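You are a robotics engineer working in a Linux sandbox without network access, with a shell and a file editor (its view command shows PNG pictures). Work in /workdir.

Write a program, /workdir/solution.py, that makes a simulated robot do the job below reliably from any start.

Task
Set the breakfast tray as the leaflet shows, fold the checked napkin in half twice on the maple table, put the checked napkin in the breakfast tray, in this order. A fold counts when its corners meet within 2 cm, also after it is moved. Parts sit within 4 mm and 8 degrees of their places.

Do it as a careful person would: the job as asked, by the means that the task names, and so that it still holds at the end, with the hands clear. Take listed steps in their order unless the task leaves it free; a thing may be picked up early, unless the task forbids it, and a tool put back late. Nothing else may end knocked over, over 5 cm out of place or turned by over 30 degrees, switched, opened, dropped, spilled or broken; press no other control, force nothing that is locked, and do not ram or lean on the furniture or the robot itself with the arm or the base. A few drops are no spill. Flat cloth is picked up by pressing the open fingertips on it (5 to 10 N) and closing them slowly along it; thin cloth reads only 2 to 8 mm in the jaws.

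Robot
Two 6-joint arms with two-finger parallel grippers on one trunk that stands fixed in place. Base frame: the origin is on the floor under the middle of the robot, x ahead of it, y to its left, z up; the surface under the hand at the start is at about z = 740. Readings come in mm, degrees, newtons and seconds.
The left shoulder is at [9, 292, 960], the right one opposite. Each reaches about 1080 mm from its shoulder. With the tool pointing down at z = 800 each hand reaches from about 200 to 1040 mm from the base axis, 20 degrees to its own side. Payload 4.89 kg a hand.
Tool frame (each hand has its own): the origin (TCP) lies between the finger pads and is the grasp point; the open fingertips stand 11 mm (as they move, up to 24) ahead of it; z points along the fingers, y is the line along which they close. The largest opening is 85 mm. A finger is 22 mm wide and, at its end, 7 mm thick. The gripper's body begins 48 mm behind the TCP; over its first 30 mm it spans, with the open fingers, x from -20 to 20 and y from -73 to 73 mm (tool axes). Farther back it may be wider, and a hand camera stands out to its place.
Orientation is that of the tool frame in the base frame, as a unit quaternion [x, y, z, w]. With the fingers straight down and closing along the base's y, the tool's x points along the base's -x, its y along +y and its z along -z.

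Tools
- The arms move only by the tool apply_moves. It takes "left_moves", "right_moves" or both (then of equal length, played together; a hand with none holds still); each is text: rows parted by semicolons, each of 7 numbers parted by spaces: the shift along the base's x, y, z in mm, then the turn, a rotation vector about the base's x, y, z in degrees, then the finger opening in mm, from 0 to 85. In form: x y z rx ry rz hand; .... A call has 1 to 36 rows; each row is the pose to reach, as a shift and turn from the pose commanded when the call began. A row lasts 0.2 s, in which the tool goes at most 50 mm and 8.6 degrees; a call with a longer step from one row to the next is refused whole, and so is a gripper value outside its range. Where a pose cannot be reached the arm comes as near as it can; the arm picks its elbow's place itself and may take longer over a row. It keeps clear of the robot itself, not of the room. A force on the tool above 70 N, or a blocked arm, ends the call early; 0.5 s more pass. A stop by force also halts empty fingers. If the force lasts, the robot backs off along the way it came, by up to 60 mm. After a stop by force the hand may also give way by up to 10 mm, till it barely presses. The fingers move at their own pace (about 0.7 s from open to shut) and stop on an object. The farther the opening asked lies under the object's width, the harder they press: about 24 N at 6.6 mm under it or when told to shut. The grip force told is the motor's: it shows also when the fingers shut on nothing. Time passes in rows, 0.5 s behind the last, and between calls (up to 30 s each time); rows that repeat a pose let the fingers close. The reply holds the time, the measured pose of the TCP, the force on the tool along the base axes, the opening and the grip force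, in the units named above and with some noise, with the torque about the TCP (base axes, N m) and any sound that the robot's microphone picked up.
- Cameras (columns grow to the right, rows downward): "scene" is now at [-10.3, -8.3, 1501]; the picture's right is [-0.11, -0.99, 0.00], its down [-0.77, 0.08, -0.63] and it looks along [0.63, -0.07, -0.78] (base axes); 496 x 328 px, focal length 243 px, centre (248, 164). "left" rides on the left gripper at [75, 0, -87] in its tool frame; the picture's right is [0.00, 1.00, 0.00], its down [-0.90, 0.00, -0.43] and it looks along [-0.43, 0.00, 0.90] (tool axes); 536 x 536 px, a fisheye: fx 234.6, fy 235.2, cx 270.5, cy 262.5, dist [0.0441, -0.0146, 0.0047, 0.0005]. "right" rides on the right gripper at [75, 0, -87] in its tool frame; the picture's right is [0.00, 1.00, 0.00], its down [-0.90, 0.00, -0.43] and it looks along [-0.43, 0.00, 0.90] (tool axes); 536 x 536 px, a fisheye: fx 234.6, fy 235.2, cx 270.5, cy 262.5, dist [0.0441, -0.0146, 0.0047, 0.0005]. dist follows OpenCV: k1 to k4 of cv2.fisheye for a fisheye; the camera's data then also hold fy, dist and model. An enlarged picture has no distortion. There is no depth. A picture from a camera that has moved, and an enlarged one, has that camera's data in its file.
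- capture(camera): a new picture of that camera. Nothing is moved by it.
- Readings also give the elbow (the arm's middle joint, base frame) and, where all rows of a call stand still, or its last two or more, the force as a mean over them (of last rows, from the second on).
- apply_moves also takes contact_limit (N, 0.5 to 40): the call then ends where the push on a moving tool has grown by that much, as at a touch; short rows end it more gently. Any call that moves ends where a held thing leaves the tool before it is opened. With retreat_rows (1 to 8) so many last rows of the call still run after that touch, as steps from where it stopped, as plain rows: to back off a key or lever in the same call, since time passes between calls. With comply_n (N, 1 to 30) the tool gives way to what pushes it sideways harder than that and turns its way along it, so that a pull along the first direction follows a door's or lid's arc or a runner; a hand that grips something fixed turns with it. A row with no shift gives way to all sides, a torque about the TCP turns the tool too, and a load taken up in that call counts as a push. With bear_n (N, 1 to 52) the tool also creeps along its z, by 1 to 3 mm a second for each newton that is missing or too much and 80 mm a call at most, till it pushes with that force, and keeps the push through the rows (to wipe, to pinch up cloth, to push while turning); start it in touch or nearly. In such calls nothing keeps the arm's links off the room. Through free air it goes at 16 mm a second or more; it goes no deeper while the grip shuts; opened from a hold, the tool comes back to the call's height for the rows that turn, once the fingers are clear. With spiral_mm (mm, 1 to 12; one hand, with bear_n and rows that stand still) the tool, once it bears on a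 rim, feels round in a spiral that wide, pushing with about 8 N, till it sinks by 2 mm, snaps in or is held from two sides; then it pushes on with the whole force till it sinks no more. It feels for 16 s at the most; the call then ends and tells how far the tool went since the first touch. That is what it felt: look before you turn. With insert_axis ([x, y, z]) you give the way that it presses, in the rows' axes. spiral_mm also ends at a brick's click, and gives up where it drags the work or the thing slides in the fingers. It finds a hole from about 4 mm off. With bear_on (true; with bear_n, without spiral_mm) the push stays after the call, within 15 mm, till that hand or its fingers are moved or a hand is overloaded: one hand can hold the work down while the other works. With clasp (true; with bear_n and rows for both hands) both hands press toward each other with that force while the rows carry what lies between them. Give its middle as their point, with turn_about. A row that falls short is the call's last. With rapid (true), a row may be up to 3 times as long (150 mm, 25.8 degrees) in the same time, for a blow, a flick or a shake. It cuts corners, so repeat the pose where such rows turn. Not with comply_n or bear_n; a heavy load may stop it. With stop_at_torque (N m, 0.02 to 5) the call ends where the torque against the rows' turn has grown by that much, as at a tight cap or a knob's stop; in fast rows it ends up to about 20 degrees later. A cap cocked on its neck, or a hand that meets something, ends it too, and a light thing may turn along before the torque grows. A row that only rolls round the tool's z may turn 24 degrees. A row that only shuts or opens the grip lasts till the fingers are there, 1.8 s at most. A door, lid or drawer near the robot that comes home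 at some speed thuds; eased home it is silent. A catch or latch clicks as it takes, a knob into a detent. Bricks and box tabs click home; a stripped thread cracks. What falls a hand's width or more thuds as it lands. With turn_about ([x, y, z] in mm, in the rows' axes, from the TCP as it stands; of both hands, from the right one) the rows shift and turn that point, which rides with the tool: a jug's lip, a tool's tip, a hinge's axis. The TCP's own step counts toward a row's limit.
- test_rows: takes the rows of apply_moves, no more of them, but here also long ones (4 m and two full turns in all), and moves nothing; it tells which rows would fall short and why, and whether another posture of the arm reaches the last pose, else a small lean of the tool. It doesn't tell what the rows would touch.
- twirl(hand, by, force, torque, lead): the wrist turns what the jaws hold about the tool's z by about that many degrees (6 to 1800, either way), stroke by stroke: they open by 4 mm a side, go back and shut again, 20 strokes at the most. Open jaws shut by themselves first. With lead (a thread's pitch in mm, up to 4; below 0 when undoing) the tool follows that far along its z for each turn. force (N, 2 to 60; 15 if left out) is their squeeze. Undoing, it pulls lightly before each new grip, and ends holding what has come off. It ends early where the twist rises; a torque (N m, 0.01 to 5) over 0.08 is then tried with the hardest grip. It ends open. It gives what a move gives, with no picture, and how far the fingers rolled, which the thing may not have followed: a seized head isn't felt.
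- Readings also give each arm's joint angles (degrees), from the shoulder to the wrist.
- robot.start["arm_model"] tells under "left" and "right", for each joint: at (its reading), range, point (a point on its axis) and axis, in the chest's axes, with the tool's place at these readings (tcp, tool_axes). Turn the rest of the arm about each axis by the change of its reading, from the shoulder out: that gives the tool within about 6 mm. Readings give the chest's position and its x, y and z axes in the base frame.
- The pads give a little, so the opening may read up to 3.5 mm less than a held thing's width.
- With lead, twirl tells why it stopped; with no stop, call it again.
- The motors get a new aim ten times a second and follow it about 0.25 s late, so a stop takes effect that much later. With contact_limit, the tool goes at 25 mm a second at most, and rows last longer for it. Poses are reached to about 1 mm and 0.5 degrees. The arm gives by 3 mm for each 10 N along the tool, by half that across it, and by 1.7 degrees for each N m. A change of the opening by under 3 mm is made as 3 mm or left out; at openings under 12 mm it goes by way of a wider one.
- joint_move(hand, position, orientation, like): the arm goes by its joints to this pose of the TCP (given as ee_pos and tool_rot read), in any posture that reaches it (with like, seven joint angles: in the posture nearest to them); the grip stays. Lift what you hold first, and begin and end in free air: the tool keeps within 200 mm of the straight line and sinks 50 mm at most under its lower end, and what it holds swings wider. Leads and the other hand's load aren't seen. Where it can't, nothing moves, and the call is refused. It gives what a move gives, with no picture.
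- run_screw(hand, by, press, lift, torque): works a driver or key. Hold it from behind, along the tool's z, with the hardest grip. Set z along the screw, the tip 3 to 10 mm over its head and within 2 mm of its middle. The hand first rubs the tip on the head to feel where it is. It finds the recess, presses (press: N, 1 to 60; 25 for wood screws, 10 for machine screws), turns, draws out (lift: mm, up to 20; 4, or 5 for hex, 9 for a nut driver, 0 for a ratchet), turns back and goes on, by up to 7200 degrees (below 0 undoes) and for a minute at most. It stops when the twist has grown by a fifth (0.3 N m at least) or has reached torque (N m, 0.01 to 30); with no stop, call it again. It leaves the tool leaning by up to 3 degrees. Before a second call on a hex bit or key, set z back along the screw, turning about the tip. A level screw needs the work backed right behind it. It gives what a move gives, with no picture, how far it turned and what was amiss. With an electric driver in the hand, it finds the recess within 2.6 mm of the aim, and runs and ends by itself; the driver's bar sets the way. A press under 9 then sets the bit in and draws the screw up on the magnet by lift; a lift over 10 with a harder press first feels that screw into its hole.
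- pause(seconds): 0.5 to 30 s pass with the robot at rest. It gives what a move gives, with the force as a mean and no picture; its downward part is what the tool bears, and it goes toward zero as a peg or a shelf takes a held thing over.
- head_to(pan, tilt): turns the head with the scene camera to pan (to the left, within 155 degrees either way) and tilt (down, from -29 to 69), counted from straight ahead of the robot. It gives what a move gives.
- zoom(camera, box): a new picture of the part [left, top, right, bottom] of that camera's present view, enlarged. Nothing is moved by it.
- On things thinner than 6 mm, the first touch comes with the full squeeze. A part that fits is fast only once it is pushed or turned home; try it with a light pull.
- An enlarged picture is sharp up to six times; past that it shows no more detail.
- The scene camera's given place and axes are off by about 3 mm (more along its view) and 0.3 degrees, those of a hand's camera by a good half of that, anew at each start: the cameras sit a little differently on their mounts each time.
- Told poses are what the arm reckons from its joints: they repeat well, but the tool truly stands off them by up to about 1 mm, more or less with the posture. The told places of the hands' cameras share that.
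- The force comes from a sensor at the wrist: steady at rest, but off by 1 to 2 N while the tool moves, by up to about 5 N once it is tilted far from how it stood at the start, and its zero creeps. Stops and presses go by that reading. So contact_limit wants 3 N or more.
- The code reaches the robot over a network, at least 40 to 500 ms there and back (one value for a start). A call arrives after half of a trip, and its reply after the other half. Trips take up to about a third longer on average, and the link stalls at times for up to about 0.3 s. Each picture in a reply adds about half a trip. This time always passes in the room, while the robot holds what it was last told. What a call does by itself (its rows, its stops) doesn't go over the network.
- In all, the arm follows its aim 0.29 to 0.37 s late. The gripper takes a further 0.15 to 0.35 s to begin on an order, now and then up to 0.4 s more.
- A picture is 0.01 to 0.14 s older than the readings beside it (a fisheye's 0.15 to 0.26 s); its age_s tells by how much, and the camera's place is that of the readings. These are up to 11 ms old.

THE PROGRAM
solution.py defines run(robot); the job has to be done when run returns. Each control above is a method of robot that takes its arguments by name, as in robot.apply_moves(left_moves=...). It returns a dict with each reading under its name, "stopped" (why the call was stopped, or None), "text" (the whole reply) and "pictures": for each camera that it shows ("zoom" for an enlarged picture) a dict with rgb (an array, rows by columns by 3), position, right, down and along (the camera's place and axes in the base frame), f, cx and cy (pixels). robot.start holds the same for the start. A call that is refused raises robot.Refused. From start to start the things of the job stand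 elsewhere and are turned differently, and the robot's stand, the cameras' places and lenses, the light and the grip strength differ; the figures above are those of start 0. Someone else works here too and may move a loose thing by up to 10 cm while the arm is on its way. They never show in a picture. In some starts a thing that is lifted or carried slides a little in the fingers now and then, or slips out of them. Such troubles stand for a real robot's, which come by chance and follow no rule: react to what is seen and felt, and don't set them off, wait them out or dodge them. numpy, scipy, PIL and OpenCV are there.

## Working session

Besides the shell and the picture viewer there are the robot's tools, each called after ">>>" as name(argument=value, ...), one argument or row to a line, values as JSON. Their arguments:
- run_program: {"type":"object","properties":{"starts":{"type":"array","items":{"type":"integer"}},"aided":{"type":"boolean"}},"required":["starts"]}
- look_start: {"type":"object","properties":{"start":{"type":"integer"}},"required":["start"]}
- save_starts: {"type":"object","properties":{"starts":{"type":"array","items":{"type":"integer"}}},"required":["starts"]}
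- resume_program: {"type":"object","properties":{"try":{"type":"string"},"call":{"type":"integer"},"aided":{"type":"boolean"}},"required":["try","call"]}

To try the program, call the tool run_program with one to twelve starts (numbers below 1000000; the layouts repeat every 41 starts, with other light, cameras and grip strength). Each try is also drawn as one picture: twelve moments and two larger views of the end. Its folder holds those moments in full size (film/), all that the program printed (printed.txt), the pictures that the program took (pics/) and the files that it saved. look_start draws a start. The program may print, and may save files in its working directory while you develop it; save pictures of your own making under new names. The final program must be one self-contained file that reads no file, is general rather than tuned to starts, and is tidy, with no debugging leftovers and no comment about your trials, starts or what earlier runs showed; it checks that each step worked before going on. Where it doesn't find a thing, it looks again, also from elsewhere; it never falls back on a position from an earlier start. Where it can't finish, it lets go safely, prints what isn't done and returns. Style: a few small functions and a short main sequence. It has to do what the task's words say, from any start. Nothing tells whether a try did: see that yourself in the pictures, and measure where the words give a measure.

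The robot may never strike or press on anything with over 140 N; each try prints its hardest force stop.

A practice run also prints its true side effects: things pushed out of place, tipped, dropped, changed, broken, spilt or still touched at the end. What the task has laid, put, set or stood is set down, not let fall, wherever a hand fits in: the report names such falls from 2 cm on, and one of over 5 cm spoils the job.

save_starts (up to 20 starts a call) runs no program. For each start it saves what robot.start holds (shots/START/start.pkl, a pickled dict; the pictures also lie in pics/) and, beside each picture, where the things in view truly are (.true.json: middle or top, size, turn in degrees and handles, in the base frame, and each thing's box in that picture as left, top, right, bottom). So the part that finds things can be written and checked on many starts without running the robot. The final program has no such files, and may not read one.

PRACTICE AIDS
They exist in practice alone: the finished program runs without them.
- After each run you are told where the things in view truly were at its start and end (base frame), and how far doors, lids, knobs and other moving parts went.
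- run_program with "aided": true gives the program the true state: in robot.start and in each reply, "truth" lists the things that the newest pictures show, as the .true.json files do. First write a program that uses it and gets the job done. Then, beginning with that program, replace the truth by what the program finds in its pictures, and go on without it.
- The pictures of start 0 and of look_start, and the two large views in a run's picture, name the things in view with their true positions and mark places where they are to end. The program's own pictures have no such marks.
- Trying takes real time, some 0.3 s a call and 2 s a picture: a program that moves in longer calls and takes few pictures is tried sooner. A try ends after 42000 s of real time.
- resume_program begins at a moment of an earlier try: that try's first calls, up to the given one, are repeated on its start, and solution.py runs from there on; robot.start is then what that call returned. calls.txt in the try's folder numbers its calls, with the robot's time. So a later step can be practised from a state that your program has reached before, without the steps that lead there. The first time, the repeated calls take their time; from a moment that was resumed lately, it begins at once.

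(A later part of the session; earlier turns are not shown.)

```bash
cd /workdir && cat src/a_base.py src/b_tray.py
```

```text
"""Set the breakfast tray, fold the checked napkin twice and lay it in the tray."""
from dataclasses import dataclass, field
from itertools import permutations, product

import cv2
import numpy as np
from scipy import ndimage
from scipy.optimize import least_squares
from scipy.spatial.transform import Rotation

HANDS = ('left', 'right')
SIGN = {'left': 1, 'right': -1}
KEEP = np.nan
TABLE = 740.0           # height of the table top
TOUCH = TABLE + 24.5    # height of the TCP when nearly shut fingertips rest on the table
ARM_BASE = {'left': np.array([60.0, 420.0]), 'right': np.array([60.0, -420.0])}
PARK = {'left': (400, 480), 'right': (400, -600)}
HIGH = 1065.0           # height of a parked hand


class Trouble(Exception):
    """A step cannot be finished."""


# ---------------------------------------------------------------- plane geometry

def unit(v):
    return np.asarray(v, float) / np.linalg.norm(v)


def perp(v):
    return np.array([-v[1], v[0]])


def heading(degrees):
    return np.array([np.cos(np.radians(degrees)), np.sin(np.radians(degrees))])


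def bearing(v):
    return float(np.degrees(np.arctan2(v[1], v[0])))


def wrap(value, period):
    return (value + period / 2) % period - period / 2


def dist(a, b):
    return float(np.linalg.norm(np.subtract(a, b)))


# ---------------------------------------------------------------- arms and cameras

def pose(xy=(KEEP, KEEP), z=KEEP, yaw=KEEP, tilt=KEEP, lean=KEEP, grip=KEEP):
    """A hand's way point; what is left out stays as it is.

    The fingers point down and close across the heading `yaw`. `tilt` swings them toward that
    heading, `lean` swings them to its left. The camera sits on the side opposite the heading.
    """
    return np.array([xy[0], xy[1], z, yaw, tilt, lean, grip], float)


def attitude(p):
    return Rotation.from_euler('ZXY', [p[3], p[5], 180 - p[4]], degrees=True)


def aim(point, back, yaw, tilt, grip=KEEP, lean=0.0):
    """The way point from which the fingers point at a place, `back` mm away."""
    way = pose(point[:2], point[2], yaw, tilt, lean, grip)
    way[:3] -= attitude(way).apply([0, 0, back])
    return way


def finger_length(opening):
    """How far the fingertips stand ahead of the TCP."""
    return float(np.interp(opening, (0, 41, 60, 72, 85), (TOUCH - TABLE, 23.5, 20.5, 16.7, 11)))


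def easy_yaw(hand, xy, yaw):
    """Of the two headings that close the fingers along the same line, the one that suits the arm."""
    outward = bearing(xy - ARM_BASE[hand])
    return outward + wrap(yaw - outward, 180)


def project(picture, points):
    d = np.asarray(points, float) - picture['position']
    x, y, z = d @ picture['right'], d @ picture['down'], d @ picture['along']
    if picture.get('model') == 'fisheye':
        radius = np.hypot(x, y) + 1e-9
        angle = np.arctan2(radius, z)
        scale = angle * np.polyval([*picture['dist'][::-1], 1], angle ** 2) / radius
    else:
        scale = 1 / np.maximum(z, 1e-3)
    return np.stack([picture['cx'] + picture['f'] * x * scale,
                     picture['cy'] + picture.get('fy', picture['f']) * y * scale], -1)


class Rig:
    """The robot, driven by absolute way points."""

    def __init__(self, robot):
        self.robot, self.reply = robot, robot.start
        self.yaw = {hand: 0.0 for hand in HANDS}
        self.grip = {hand: min(85.0, self.width(hand)) for hand in HANDS}
        self.cameras = dict(robot.start['pictures'])
        self.mounted = {hand: (self.position(hand), self.rotation(hand)) for hand in HANDS}
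        self.offset = {camera: np.zeros(3) for camera in (*HANDS, 'scene')}

    def position(self, hand):
        return np.array(self.reply[hand + '_ee_pos'], float)

    def rotation(self, hand):
        return Rotation.from_quat(self.reply[hand + '_tool_rot'])

    def width(self, hand):
        return self.reply[hand + '_gripper_width']

    def pose(self, hand):
        upright = self.rotation(hand) * Rotation.from_euler('Y', -180, degrees=True)
        yaw, lean, tilt = upright.as_euler('ZXY', degrees=True)
        yaw = self.yaw[hand] + wrap(yaw - self.yaw[hand], 360)
        return np.array([*self.position(hand), yaw, -tilt, lean, self.grip[hand]])

    def move(self, step=40, left=None, right=None, **options):
        """Take one hand or both through way points; tells why the move stopped early, if it did."""
        ways = {hand: np.atleast_2d(way) for hand, way in zip(HANDS, (left, right)) if way is not None}
        rapid = options.get('rapid')
        paths = {hand: [self.pose(hand)] for hand in ways}
        for k in range(max(map(len, ways.values()))):
            legs = {hand: np.nan_to_num((way[k] if k < len(way) else pose()) - paths[hand][-1])
                    for hand, way in ways.items()}
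            count = max(max(np.linalg.norm(leg[:3]) / step, np.abs(leg[3:6]).sum() / (20 if rapid else 8))
                        for leg in legs.values())
            count = max(1, int(np.ceil(count)))
            for hand, leg in legs.items():
                start = paths[hand][-1]
                paths[hand] += [start + leg * (i + 1) / count for i in range(count)]
                if rapid:
                    paths[hand].append(start + leg)
        for first in range(1, len(next(iter(paths.values()))), 36):
            stopped = self.send({hand: path[first:first + 36] for hand, path in paths.items()}, options)
            if stopped:
                return stopped
        return None

    def travel(self, **ways):
        """A quick move through free air."""
        return self.move(step=100, rapid=True, **ways)

    def insist(self, step=40, **ways):
        """A move that goes on to its last way point when it is cut short, as by a slip."""
        if self.move(step, **ways):
            self.move(step, **{hand: np.atleast_2d(way)[-1] for hand, way in ways.items()})

    def rows(self, paths):
        rows = {}
        for hand, path in paths.items():
            origin, back, turn, table = self.position(hand), self.rotation(hand).inv(), np.zeros(3), []
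            for way in path:
                short = (attitude(way) * back).as_rotvec(degrees=True)
                turn = min(short, short * (1 - 360 / max(np.linalg.norm(short), 1)), key=lambda v: dist(v, turn))
                table.append((*(way[:3] - origin), *turn, np.clip(np.nan_to_num(way[6], nan=self.grip[hand]), 0, 85)))
            rows[hand + '_moves'] = '; '.join(' '.join(f'{v:.2f}' for v in row) for row in table)
        return rows

    def reaches(self, **paths):
        return 'fall short' not in self.robot.test_rows(**self.rows(paths))['text']

    def send(self, paths, options):
        self.reply = self.robot.apply_moves(**self.rows(paths), **options)
        for hand, path in paths.items():
            self.yaw[hand], self.grip[hand] = path[-1][3], path[-1][6]
        return self.reply['stopped']

    def capture(self, camera):
        self.cameras[camera] = self.robot.capture(camera=camera)['pictures'][camera]
        if camera in HANDS:
            self.mounted[camera] = self.position(camera), self.rotation(camera)
        return self.cameras[camera]

    def camera(self, name):
        """A camera's data at its present place."""
        data = dict(self.cameras[name])
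        if name in HANDS:
            origin, rotation = self.mounted[name]
            turn = self.rotation(name) * rotation.inv()
            data.update({axis: turn.apply(np.array(data[axis])) for axis in ('right', 'down', 'along')})
            data['position'] = self.position(name) + turn.apply(data['position'] - origin)
        return data

    def zoom(self, camera, xy, half, z=TABLE):
        """An enlarged picture of a level square."""
        data = self.camera(camera)
        seen = project(data, [(xy[0] + a, xy[1] + b, z) for a in (-half, half) for b in (-half, half)])
        size = np.array(data['rgb'].shape[1::-1])
        low = np.clip(seen.min(0), 0, size - 24)
        high = np.clip(seen.max(0), low + 24, size)
        picture = dict(self.robot.zoom(camera=camera, box=[int(v) for v in (*low, *high)])['pictures']['zoom'])
        offset = self.offset[camera]
        picture['position'] = picture['position'] + (self.rotation(camera).apply(offset) if camera in HANDS else offset)
        return picture

    def tiles(self, camera, xy, half, z=TABLE):
        """The same in four quarters, for more detail."""
        steps = (-half / 2, half / 2)
        return [self.zoom(camera, (xy[0] + a, xy[1] + b), half / 2 + 12, z) for a in steps for b in steps]


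# ---------------------------------------------------------------- top views

def blur(image, sigma):
    return cv2.GaussianBlur(np.asarray(image, np.float32), (0, 0), sigma)


def morph(mask, operation, radius):
    disc = cv2.getStructuringElement(cv2.MORPH_ELLIPSE, (2 * int(radius) + 1,) * 2)
    return cv2.morphologyEx(mask.astype(np.uint8), operation, disc) > 0


def away(mask):
    return cv2.distanceTransform((~mask).astype(np.uint8), cv2.DIST_L2, 5)


def largest(mask, weight=None):
    labels, count = ndimage.label(mask)
    if not count:
        return mask
    return labels == 1 + np.argmax(ndimage.sum(mask if weight is None else weight, labels, range(1, count + 1)))


class Top:
    """Pictures laid on a level plane; rows run along x, columns along y.

    `light`, `red` and `yellow` are logarithms of the brightness and of two colour ratios, less
    their values on the bare table, so they depend neither on exposure nor on colour cast.
    """

    def __init__(self, pictures, centre, half, z=TABLE + 2, scale=1.0):
        self.z, self.scale, self.origin = z, scale, np.asarray(centre[:2], float) - half
        self.eye = np.asarray(pictures[0]['position'])
        steps = np.arange(int(2 * half / scale)) * scale
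        grid = np.broadcast_arrays(self.origin[0] + steps[:, None], self.origin[1] + steps[None, :], float(z))
        total = weight = 0
        for picture in pictures:
            u, v = np.moveaxis(project(picture, np.stack(grid, -1)) - 0.5, -1, 0).astype(np.float32)
            rows, columns = picture['rgb'].shape[:2]
            share = np.clip(np.minimum(np.minimum(u, columns - 1 - u), np.minimum(v, rows - 1 - v)), 0, 40)
            total = total + share[..., None] * cv2.remap(np.ascontiguousarray(picture['rgb']), u, v, cv2.INTER_LINEAR)
            weight = weight + share
        self.seen = weight > 0
        self.rgb = total / np.maximum(weight, 1e-6)[..., None]
        level = np.clip(blur(self.rgb, 1) / 255, 0.02, 0.985)
        r, g, b = np.moveaxis(np.log(level) - 0.18 * np.log(1 - level ** 4), -1, 0)
        rough = blur(np.abs(blur(g - b, 2) - blur(g - b, 8)), 6)
        plain = self.seen & (rough < 0.035) & (g - b > 0.15)
        plain = plain if plain.any() else np.ones_like(plain)
        bare = plain & (r > np.percentile(r[plain], 80) - 0.25)
        self.light, self.red, self.yellow = (c - np.median(c[bare]) for c in (r, r - g, g - b))

    def world(self, cells):
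        return self.origin + np.asarray(cells, float) * self.scale

    def at(self, image, xy):
        cells = (np.asarray(xy) - self.origin) / self.scale
        flat = cells.reshape(-1, 2).T
        return ndimage.map_coordinates(np.asarray(image, np.float32), flat, order=1).reshape(cells.shape[:-1])


# ---------------------------------------------------------------- seeing the table, the trays and the parts

FLOOR = TABLE + 4.5     # floor of either tray
BLOCK = TABLE + 17      # top of the block with the holes
HOLES = ((-88.3, 21), (-22.5, 21), (37.9, 16), (93.4, 16))    # place along the row, radius
ROW = 120.9             # distance of the row from the tray's middle
EGG_RADII = (21.1, 24.7, 31.3)      # across, to the blunt end, to the point
EGG_SEAT = 25.0         # height of an egg's foot above that of its cup
MIDDLE = np.array([740.0, -150.0])      # about the middle of the table
UP = np.array([0.0, 0.0, 1.0])


@dataclass
class Tray:
    centre: np.ndarray
    yaw: float
    size: tuple = (250, 330)

    def at(self, along, across):
        return self.centre + along * heading(self.yaw) + across * heading(self.yaw + 90)

    @property
    def middle(self):
        """The middle of the free floor beside the block."""
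        return self.at(0, -39)

    def hole(self, k):
        return self.at(HOLES[k][0], ROW)

    def depth(self, xy):
        """How far a place lies inside the outline; below 0 outside."""
        offset = np.asarray(xy) - self.centre
        return np.minimum(self.size[0] / 2 - np.abs(offset @ heading(self.yaw)),
                          self.size[1] / 2 - np.abs(offset @ heading(self.yaw + 90)))


@dataclass
class Bench:
    front: np.ndarray   # middle of the table's front edge
    tray: Tray
    side: Tray
    seats: dict = field(default_factory=dict)   # where the part in each hole was last seen

    def note_seat(self, k, foot):
        self.seats[k] = foot
        self.tray.centre += (foot[:2] - self.tray.hole(k)) / 2

    @property
    def lane(self):
        """The place on the front edge behind which the napkin is folded."""
        return np.array([self.front[0], max(self.front[1] + 45, -60)])

    def ground(self, xy):
        return FLOOR if max(self.tray.depth(xy), self.side.depth(xy)) > 0 else TABLE

    def free(self, xy, closing):
        """Whether both fingertips of a pinch come down on the table or on a tray's floor, clear of the rest."""
        tips = xy + np.outer((-24, 24), closing)
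        depths = [tray.depth(tips) for tray in (self.tray, self.side)]
        return (tips[:, 0].min() > self.front[0] + 5 and all(d.max() < -16 or d.min() > 26 for d in depths)
                and min(dist(xy, self.tray.hole(k)) for k in range(4)) > 100)


@dataclass
class Kind:
    """A round part. It is gripped `waist` above its foot, `ahead` in front of the TCP."""
    name: str
    profile: tuple      # heights and radii of what shows
    width: float
    waist: float
    ahead: float
    clear: float        # least score of a sighting

    @property
    def height(self):
        return self.profile[-1][0]


CUP = Kind('egg cup', ((0, 19.5), (21, 19.5), (22, 22), (43.5, 24.5)), 49, 43, 0, 0.4)
EGG = Kind('egg', ((18, 20), (24, 21), (34, 20), (42, 17.3), (49, 12.8), (54, 6.3), (55.5, 1)), 41, 24.2, 15, 0.17)
SALT = Kind('salt shaker', ((0, 14.5), (56.5, 14.5)), 30, 44, 0, 0.06)
PEPPER = Kind('pepper shaker', SALT.profile, 30, 44, 0, 0.06)


def cells(top, radius):
    steps = np.arange(-int(radius / top.scale), int(radius / top.scale) + 1) * top.scale
    return np.dstack(np.meshgrid(steps, steps, indexing='ij'))


def contrast(image, depth, band):
    """How much higher an image is just inside a shape than just outside; `depth` is 0 on its outline."""
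    weight = depth * np.exp(-(depth / band) ** 2 / 2)
    weight /= np.where(weight > 0, weight[weight > 0].sum(), -weight[weight < 0].sum())
    return cv2.filter2D(np.asarray(image, np.float32), -1, weight.astype(np.float32))


def peaks(top, score, centre, radius, least):
    """The places near a centre where a score has a high point above `least`, the highest first."""
    high = np.argwhere((score == ndimage.maximum_filter(score, int(25 / top.scale))) & (score > least) & top.seen)
    found = []
    for cell in sorted(high, key=lambda cell: -score[tuple(cell)]):
        if dist(top.world(cell), centre[:2]) < radius:
            patch = cv2.getRectSubPix(np.asarray(score, np.float32), (5, 5), tuple(map(float, cell[::-1])))
            patch = cv2.resize(patch, (25, 25), interpolation=cv2.INTER_CUBIC)
            found.append(top.world(cell + (np.array(np.unravel_index(patch.argmax(), patch.shape)) - 12) / 5))
    return found


def see_rectangle(top, image, size, least):
    """The tray of a size inside whose outline an image is higher than outside."""
    grid = cells(top, np.hypot(*size) / 2 + 30)

    def fit(yaw):
        score = contrast(image * top.seen, Tray(0, yaw, size).depth(grid) + 6, 8)
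        return score.max(), yaw, np.unravel_index(score.argmax(), score.shape)

    rough = max(map(fit, range(0, 180, 4)))[1]
    score, yaw, cell = max(map(fit, np.arange(rough - 3, rough + 3.1, 0.5)))
    return Tray(top.world(cell), yaw, size) if score > least else None


def hole_score(top, k, band):
    return contrast(-top.light, HOLES[k][1] - np.linalg.norm(cells(top, 35), axis=-1), band)


def see_tray(top, known=None):
    """The breakfast tray: darker and redder than the table. Its holes tell which way round it is."""
    brown = np.clip(np.minimum(top.red * 14, -top.light * 3), 0, 1) * (top.yellow > -0.15)
    tray = see_rectangle(top, brown, (250, 330), 0.25)
    if tray is None or known:
        return tray and Tray(tray.centre, known.yaw + wrap(tray.yaw - known.yaw, 180))
    scores, shifts = [hole_score(top, k, 3) for k in range(4)], cells(top, 21).reshape(-1, 2)

    def fit(yaw):
        score = np.min([top.at(scores[k], Tray(tray.centre + shifts, yaw).hole(k)) for k in range(4)], 0)
        return score.max(), yaw, score.argmax()

    _, yaw, k = max(fit(tray.yaw + half + turn) for half in (0, -180) for turn in range(-3, 4))
    return Tray(tray.centre + shifts[k], yaw)


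def see_side_tray(top):
    grey = (top.yellow < -0.25) & (np.abs(top.red + 0.25) < 0.15) & (top.light < -0.2)
    return see_rectangle(top, grey, (280, 330), 0.35)


def see_front(top):
    """The middle of the table's front edge; the wood that is seen begins with the front face below it."""
    wood = (top.seen & (np.abs(top.red) < 0.2) & (np.abs(top.yellow) < 0.2) & (top.light > -0.8))
    wood = largest(morph(wood, cv2.MORPH_OPEN, 15 / top.scale))
    columns = wood.sum(0) * top.scale > 150
    front = np.median(wood.argmax(0)[columns])
    rows = wood[int(front + 200 / top.scale):int(front + 750 / top.scale)]
    return top.world((front - 0.5, np.median(rows.argmax(1)))) + (10, 648)


def silhouette(top, profile, foot, axis=UP):
    """How far the cells around the foot of a round part lie inside its outline."""
    side, turns = unit(np.cross(axis, (1, 1, 1))), np.array([heading(a) for a in range(0, 360, 5)])
    ring = turns @ np.array([side, np.cross(axis, side)])
    rays = np.vstack([foot + height * axis + radius * ring for height, radius in profile]) - top.eye
    points = top.eye[:2] + rays[:, :2] * (top.z - top.eye[2]) / rays[:, 2:] - foot[:2]
    return np.min((points @ turns.T).max(0) - cells(top, 75) @ turns.T, axis=-1)


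def colour(top, kind):
    """An image in which a kind of part stands out: cups are blue, eggs reddish, the salt is white, the pepper black."""
    blue = top.light - top.red - top.yellow
    return {CUP.name: -top.red - top.yellow, EGG.name: top.red,
            SALT.name: np.clip(blue, 0, 0.6), PEPPER.name: np.clip(-blue - 0.8, 0, 0.6)}[kind.name]


def dot_rings(top):
    """Responds to the six holes in a shaker's cap."""
    level = np.log(blur(top.rgb[..., 1], 0.4 / top.scale) + 8)
    disc = cv2.getStructuringElement(cv2.MORPH_ELLIPSE, (2 * int(2.5 / top.scale) + 1,) * 2)
    dots = blur(cv2.morphologyEx(level, cv2.MORPH_BLACKHAT, disc), 0.5 / top.scale)

    def ring(first):
        shifts = (5.5 / top.scale * heading(a) for a in range(first, first + 360, 60))
        return [cv2.warpAffine(dots, np.array([[1, 0, b], [0, 1, a]]), dots.shape[::-1]) for a, b in shifts]

    return np.max([np.min(ring(a), 0) - np.mean(ring(a + 30), 0) for a in range(0, 60, 10)], 0)


def is_white(picture, xy, foot):
    """Tells the salt from the pepper by the side that faces the camera."""
    facing = bearing(picture['position'][:2] - xy)
    side = [(*(xy + 15 * heading(facing + a)), foot + z) for a in (-25, 0, 25) for z in (18, 25, 32)]
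    cap = [(*(xy + 10 * heading(a)), foot + SALT.height) for a in range(0, 360, 45)]
    levels = [ndimage.map_coordinates(picture['rgb'][..., 2], project(picture, p).T[::-1], order=0) for p in (side, cap)]
    return np.median(levels[0]) > 0.7 * np.median(levels[1])


def see_shapes(picture, kind, foot, radius, scale=0.5):
    """The feet of the upright parts of a kind's shape within `radius` of `foot`."""
    shaker = kind in (SALT, PEPPER)
    top = Top([picture], foot, radius + 55, foot[2] + (kind.height if shaker else kind.waist), scale)
    if shaker:
        score = dot_rings(top)
    else:
        score = contrast(colour(top, kind), silhouette(top, kind.profile, foot), 3 * scale)
    score = np.where(morph(top.seen, cv2.MORPH_ERODE, 30 / scale), score, 0)
    return [np.array([*xy, foot[2]]) for xy in peaks(top, score, foot, radius, kind.clear)]


def see_parts(picture, kind, foot, radius, scale=0.5):
    return [seen for seen in see_shapes(picture, kind, foot, radius, scale)
            if kind not in (SALT, PEPPER) or is_white(picture, seen[:2], seen[2]) == (kind is SALT)]


def see_blots(pictures, kind):
    """Places on the table with a kind's colour and size, whichever way up the part is; the clearest first."""
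    top = Top(pictures, MIDDLE, 700, TABLE + 20, 2.0)
    return peaks(top, contrast(colour(top, kind), 20 - np.linalg.norm(cells(top, 60), axis=-1), 8), MIDDLE, 700, 0.1)


def see_fallen(picture, kind, ground):
    """The middle of a cup or shaker near a place and the way from its foot to its top, if it does not stand upright."""
    top = Top([picture], ground, 85, ground[2] + 20, 0.8)
    body = kind.profile if kind is CUP else ((0, 14.5), (44.5, 14.5))

    def fit(axis):
        middle = ground + UP * (kind.height / 2 if axis[2] else np.mean(np.transpose(kind.profile)[1]))
        foot = middle - axis * kind.height / 2
        score = contrast(colour(top, kind), silhouette(top, body, foot, axis), 2)
        score += 0.3 * contrast(-top.yellow, silhouette(top, kind.profile, foot, axis), 2)
        score *= morph(top.seen, cv2.MORPH_ERODE, 12)
        found = top.world(np.unravel_index(score.argmax(), score.shape))
        return score.max(), np.r_[found + (middle - foot)[:2], middle[2]], axis

    score, middle, axis = max(map(fit, [UP, -UP] + [np.r_[heading(a), 0] for a in range(0, 360, 10)]), key=lambda f: f[0])
    return (middle, axis) if score > 0.25 and axis[2] < 1 else None


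def see_hole(picture, k, xy, radius):
    top = Top([picture], xy, radius + 32, BLOCK, 0.4)
    return next(iter(peaks(top, hole_score(top, k, 0.8), xy, radius, 0.25)), None)


def egg_outline(eye, centre, axis):
    """Points of an egg's outline as a camera sees it, and the outward directions there."""
    view = unit(centre - eye)
    side, turn = unit(np.cross(view, (0, 0, 1))), np.linspace(0, 2 * np.pi, 90, endpoint=False)[:, None]
    normal = np.cos(turn) * side + np.sin(turn) * np.cross(side, view) - view * 23 / dist(centre, eye)
    across, rise = EGG_RADII[0], normal @ axis
    length = np.where(rise > 0, EGG_RADII[2], EGG_RADII[1])
    point = across ** 2 * normal + ((length ** 2 - across ** 2) * rise)[:, None] * axis
    return centre + point / np.sqrt((point * normal).sum(1))[:, None], normal


def first_edges(picture, tint, points, normals, reach):
    """For lines that start inside a plain shape: how far from their points the shape ends, and whether it does."""
    steps = np.arange(-reach - 0.5, reach + 0.6, 0.125)
    cells = project(picture, points[:, None] + steps[:, None] * normals[:, None]) - 0.5
    lines = cv2.remap(tint, *np.moveaxis(cells, -1, 0).astype(np.float32), cv2.INTER_LINEAR)
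    slope = np.linalg.norm(lines[:, 8:] - lines[:, :-8], axis=2)
    edge = (slope == ndimage.maximum_filter1d(slope, 9)) & (slope > 0.06)
    return steps[edge.argmax(1) + 4], edge.any(1)


def fit_egg(pictures, tints, guess, axis, rim):
    """Fit an egg's outline above a rim; tells the share of it that lies on edges, the egg's centre and its axis."""
    def outlines(state):
        return [egg_outline(picture['position'], centre, unit(state[:3]))
                for picture, centre in zip(pictures, state[3:].reshape(-1, 3))]

    def misfit(state):
        gaps = [((points - edges) * normals).sum(1)[valid] for (points, normals), (edges, valid) in zip(outlines(state), seen)]
        return np.concatenate([*gaps, 0.1 * (state[:3] - start[:3]), 0.03 * (state[3:] - start[3:])])

    state = start = np.r_[axis, np.tile(guess, len(pictures))]
    for reach, play in ((8, 2), (6, 1), (4, 0.4), (2, 0.15), (1, 0.08)):
        seen, count = [], 0
        for picture, tint, (points, normals) in zip(pictures, tints, outlines(state)):
            offsets, found = first_edges(picture, tint, points, normals, reach)
            seen.append((points + offsets[:, None] * normals, found & (points[:, 2] > rim + 1)))
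            count += np.sum(points[:, 2] > rim + 1)
        state = least_squares(misfit, state, loss='cauchy', f_scale=play, max_nfev=25).x
    return np.sum(np.abs(misfit(state)[:-len(state)]) < 0.15) / max(count, 80), state[3:].reshape(-1, 3).mean(0), unit(state[:3])


def see_egg(pictures, guess, rim):
    """The centre of an egg in its cup, and its slant from the upright in degrees along x and y."""
    levels = [np.log(blur(picture['rgb'], 1.2) + 8) for picture in pictures]
    tints = [2 * level - 1.65 * level.mean(2, keepdims=True) for level in levels]
    starts = [(0, (0, 0, 1)), (6, (0, 0, -1))]
    starts += [(rise, (*(side * heading(a)), up)) for rise, side, up in ((0, 0.3, 0.95), (8, 1, 0)) for a in range(0, 360, 60)]
    fits = []
    for rise, axis in starts:
        fits.append(fit_egg(pictures, tints, guess + (0, 0, rise), axis, rim))
        share, centre, axis = max(fits, key=lambda fit: fit[0])
        if share > 0.9 and len(fits) > 1:
            break
    return (centre, unit(axis[:2]) * np.degrees(np.arccos(axis[2]))) if share > 0.5 else None
```

```bash
cd /workdir && cat src/b2_set.py src/f_main.py
```

```text
# ---------------------------------------------------------------- setting the tray

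PATCHES = [(x, y) for x in (530, 930) for y in (-580, -180, 220)]
LOOK = 150.0                # distance from which the hand looks at a part or a hole
RIM = FLOOR + CUP.height    # height of an egg cup's rim
SQUEEZE = 5.5               # the fingers are told to close this much beyond a part's width


def park(rig):
    rig.travel(**{hand: [pose(z=max(HIGH, rig.position(hand)[2])), pose(PARK[hand], HIGH, 0, 0, 0)] for hand in HANDS})


def survey(rig, pan=-10):
    """Enlarged pictures of the whole table, with the hands out of the way."""
    park(rig)
    rig.robot.head_to(pan=pan, tilt=50)
    rig.capture('scene')
    return [rig.zoom('scene', xy, 215) for xy in PATCHES]


def find_bench(rig):
    """The table's front edge and the two trays, and the pictures that show them."""
    for pan in (-10, -25, 5):
        pictures = survey(rig, pan)
        top = Top(pictures, MIDDLE, 700, TABLE + 10, 3.0)
        tray, side = see_tray(top), see_side_tray(top)
        if tray and side:
            return Bench(see_front(Top(pictures, MIDDLE, 700, TABLE, 3.0)), tray, side), pictures
    raise Trouble('the two trays are not to be seen')


def find_tray_again(rig, bench):
    for pan in (-10, -25):
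        tray = see_tray(Top(survey(rig, pan), MIDDLE, 700, TABLE + 10, 3.0), bench.tray)
        if tray:
            bench.tray = tray
            return
    raise Trouble('the breakfast tray is not to be seen')


def outward(xy):
    return bearing(xy[:2] - ARM_BASE['right'])


def stretch(xy):
    """How far the right arm has to reach for a place."""
    return dist(xy[:2], ARM_BASE['right'])


def inward(way, distance=120):
    """A way point drawn toward the right arm's base, clear of the leaflet and of the end of its reach."""
    return np.r_[way[:2] - distance * heading(outward(way)), way[2:]]


def glance(rig, point, half=70):
    rig.robot.pause(seconds=0.5)
    return rig.zoom('right', point, half, point[2])


def calibrate(rig, bench):
    """See one hole from two sides. That tells how the cameras sit on their mounts and where the tray truly is."""
    for _ in range(3):
        k = min(range(4), key=lambda k: stretch(bench.tray.hole(k)))
        hole, seen, turns = np.array([*bench.tray.hole(k), BLOCK]), [], []
        for turn in (60, -60):
            rig.travel(right=inward(aim(hole, LOOK, outward(hole) + turn, 0, 70), max(0.0, stretch(hole) - 860)))
            seen.append(see_hole(glance(rig, hole), k, hole[:2], 30))
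            turns.append(rig.rotation('right').as_matrix()[:2, :2])
        if all(xy is not None for xy in seen) and dist(*seen) < 11:
            rig.offset['right'][:2] = np.linalg.solve(turns[0] - turns[1], seen[1] - seen[0])
            rig.offset['scene'][:2] = seen[0] + turns[0] @ rig.offset['right'][:2] - hole[:2]
            bench.tray.centre += rig.offset['scene'][:2]
            return
        find_tray_again(rig, bench)
    raise Trouble('the holes of the breakfast tray are not to be seen')


def find_part(rig, bench, kind, count, barren):
    """The foot of the nearest of `count` loose parts of a kind, away from the `barren` places.

    It is looked for on the side tray first, then all over the table.
    """
    elsewhere = [bench.front + (x, y) for y in (0, -250, 250, -500, 500) for x in (370, 130, 610)]
    for k, xy in enumerate([bench.side.centre] * 2 + elsewhere):
        if k == 1:
            park(rig)
        feet = see_parts(rig.zoom('scene', xy, 160, FLOOR + 30), kind, np.array([*xy, FLOOR]), 190, 0.8)
        feet = [foot[:2] for foot in feet if foot[0] > bench.front[0] + 20 and all(dist(foot[:2], p) > 35 for p in barren)]
        if feet:
            xy = min(feet[:count], key=stretch)
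            return np.array([*xy, bench.ground(xy)])
    raise Trouble(f'no loose {kind.name} is to be seen')


def grips(rig, kind):
    return rig.grip['right'] < kind.width - 3.5 < rig.width('right') < max(kind.width, kind.height) + 3


def pick_up(rig, kind, foot, yaw, tilt):
    waist = foot + (0, 0, kind.waist)
    rig.move(step=45, right=aim(waist, kind.ahead + 42, yaw, tilt))
    if not rig.move(contact_limit=6, right=aim(waist, kind.ahead, yaw, tilt)):
        rig.move(right=pose(grip=kind.width - SQUEEZE))
    return grips(rig, kind)


def backed(rig, distance):
    """The right hand's way point that far back along its fingers."""
    way = rig.pose('right')
    way[:3] -= attitude(way).apply([0, 0, distance])
    return way


def withdraw(rig, kind):
    rig.move(right=pose(grip=max(kind.width, rig.width('right')) + 10))
    rig.move(right=backed(rig, LOOK - 15))


def carry(rig, point, yaw, tilt):
    """Lift the held part and take it to where the hand looks at a place."""
    lift, hover = np.array([0, 0, 25, 0, 0, 0, 0]), aim(point, LOOK, yaw, tilt)
    first = [rig.pose('right') + lift, backed(rig, 90) + lift] if rig.position('right')[2] < 860 else []
    rig.insist(step=45, right=[*first, inward(hover), hover])


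def lower(rig, kind, foot, yaw, tilt):
    """Lower the held part to a place, feeling for the hole where it lands on the rim; tells where it got down."""
    def above(height):
        return aim(foot + (0, 0, kind.waist + height), kind.ahead, yaw, tilt)

    def offset():
        return rig.position('right') - above(0)[:3]

    rig.insist(step=45, right=[above(60), above(30)])
    rig.move(contact_limit=4, right=above(-12))
    if kind is not EGG and offset()[2] > 4:
        rig.move(contact_limit=8, right=above(-3))
    if kind is not EGG and offset()[2] > 6:
        rig.move(right=[pose(), pose()], bear_n=8, spiral_mm=4, insert_axis=[0, 0, -1])
    return foot + offset() * (1, 1, 0) if offset()[2] < (16 if kind is EGG else 9) else None


def see_seat(rig, bench, kind, k, yaw, tilt):
    """Carry the held part over its hole; tells where its foot is to go, if the hole, or the cup in it, is seen."""
    point = np.array([*bench.tray.hole(k), RIM if kind is EGG else BLOCK])
    carry(rig, point, yaw, tilt)
    picture = glance(rig, point)
    if kind is not EGG:
        xy = see_hole(picture, k, point[:2], 18)
        return None if xy is None else np.array([*xy, FLOOR])
    for cup in see_parts(picture, CUP, np.r_[point[:2], FLOOR], 18):
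        return (bench.seats[k] if dist(cup, bench.seats[k]) < 5 else cup) + (0, 0, EGG_SEAT)
    return None


def look_at_egg(rig, centre, turns):
    pictures = []
    for turn in turns:
        rig.travel(right=[pose(z=max(rig.position('right')[2], 885)), aim(centre, 85, outward(centre) + turn, 30, 85)])
        pictures.append(glance(rig, centre, 45))
    rig.move(right=pose(z=910))
    return see_egg(pictures, centre, RIM)


def turn_egg(rig, centre, slant):
    """Grip an egg just above its cup's rim and take back its slant, as far as the hand can swing."""
    angle, out = min(np.linalg.norm(slant) - 3, 38), outward(centre)
    yaw = out + 30 + wrap(bearing(slant) - out - 30, 180)
    swings = np.outer(np.array([0, angle]) - min(angle / 2, 5), unit(slant))
    swings += heading(out) * max(0.0, (stretch(centre) - 912) / 4.4 - (swings @ heading(out)).min())
    before, after = swings @ np.transpose([heading(yaw), heading(yaw + 90)])
    depth = max(1.5, centre[2] - RIM - 0.8 - np.radians(np.abs(before)) @ (11, 24))

    def around(swing, height, grip=KEEP):
        return aim(centre + (0, 0, height), finger_length(EGG.width) - depth, yaw, swing[0], grip, swing[1])

    rig.travel(right=inward(around(before, 85, EGG.width + 9), 20))
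    rig.move(step=35, right=around(before, 25))
    rig.move(contact_limit=4, right=around(before, 0))
    rig.move(right=pose(grip=EGG.width - SQUEEZE))
    if grips(rig, EGG):
        rig.move(right=[around(before, 1.5 + angle / 5), around(after, 1.5 + angle / 5)])
        rig.move(step=3, contact_limit=3, right=around(after, 0))
    rig.move(right=pose(grip=EGG.width + 9))
    rig.move(right=[backed(rig, 35), inward(backed(rig, 70), 20)])


def sits(rig, kind, foot):
    """Where a part is seen to sit, if it is at its place.

    An egg rolls against its cup's wall, and is turned till it is upright enough.
    """
    waist = foot + (0, 0, kind.waist)
    if kind is not EGG:
        return next(iter(see_shapes(glance(rig, waist), kind, foot, 6)), None)
    for allowed in (6.5, 7, 7.2, 7.4, 7.6, 7.8, *[8] * 8):
        seen = look_at_egg(rig, waist, (-10, 70)) or look_at_egg(rig, waist, (45, -35))
        if seen is None or np.linalg.norm(seen[1]) < allowed:
            return seen and foot
        centre, slant = seen
        centre[2] = max(waist[2], centre[2] - 1.5) if np.linalg.norm(slant) > 40 else waist[2]
        turn_egg(rig, centre, slant)
    raise Trouble('an egg does not stay upright in its cup')


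def put_in(rig, bench, kind, k, tilt):
    """Lower the held part into hole `k`, or into the cup there; tells where its foot is, if it went in."""
    for again in (False, True):
        if again:
            find_tray_again(rig, bench)
        row = easy_yaw('right', bench.tray.hole(k), bench.tray.yaw)
        yaw = float(np.clip(outward(bench.tray.hole(k)), row - 45, row + 45))
        seat = see_seat(rig, bench, kind, k, yaw, tilt)
        if not grips(rig, kind):
            break
        if seat is not None:
            return lower(rig, kind, seat, yaw, tilt)
    return None


def set_part(rig, bench, kind, k, count):
    """Put one of `count` loose parts of a kind in its place and see that it sits there."""
    barren = [bench.tray.hole(i) for i in range(4)]
    for skew in (0, 0, 0, 35, -35, 70, 0):
        guess = find_part(rig, bench, kind, count, barren)
        tilt = float(np.clip((max(stretch(guess), stretch(bench.tray.hole(k)) + 10) - 875) / 4.6, 0, 33))
        yaw = outward(guess) + skew * (1 - tilt / 40)
        rig.travel(right=aim(guess + (0, 0, kind.waist), LOOK, yaw, tilt, kind.width + 24))
        feet = see_parts(glance(rig, guess + (0, 0, kind.waist)), kind, guess, 32)
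        if not feet:
            barren.append(guess[:2])
        seat = put_in(rig, bench, kind, k, tilt) if feet and pick_up(rig, kind, feet[0], yaw, tilt) else None
        if seat is None and grips(rig, kind):
            carry(rig, feet[0] + (0, 0, kind.waist), yaw, tilt)
            lower(rig, kind, feet[0], yaw, tilt)
        withdraw(rig, kind)
        seat = None if seat is None else sits(rig, kind, seat)
        if seat is not None:
            bench.note_seat(k, seat)
            return rig.travel(right=inward(rig.pose('right')))
        park(rig)
    raise Trouble(f'a {kind.name} is not in its place')


def set_tray(rig, bench):
    """As on the leaflet: a cup in each wide hole, an egg in each cup, then the salt, and the pepper at the end."""
    calibrate(rig, bench)
    far, near = sorted((0, 1), key=lambda k: -stretch(bench.tray.hole(k)))
    for kind, k, count in ((CUP, far, 2), (CUP, near, 1), (EGG, far, 2), (EGG, near, 1), (SALT, 2, 1), (PEPPER, 3, 1)):
        set_part(rig, bench, kind, k, count)


# ---------------------------------------------------------------- the job

def let_go_safely(rig):
    """Lower what the hands still hold till it touches, let go of it and draw the hands back."""
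    for hand in HANDS:
        if rig.width(hand) > rig.grip[hand] + 0.8:
            rig.move(contact_limit=4, **{hand: pose(z=TOUCH)})
            rig.move(**{hand: pose(grip=rig.width(hand) + 25)})
    park(rig)


def run(robot):
    rig, steps = Rig(robot), ['set the breakfast tray', 'fold the napkin twice', 'put the napkin in the tray']
    try:
        bench, pictures = find_bench(rig)
        spreader = Spreader(rig, bench)
        clear_heap(rig, bench, spreader, pictures)
        set_tray(rig, bench)
        steps.pop(0)
        fold_and_stow(rig, bench, spreader)
        park(rig)
    except (Trouble, robot.Refused) as trouble:
        let_go_safely(rig)
        print(f'Stopped, as {trouble}. Not done: {", ".join(steps)}.')
```

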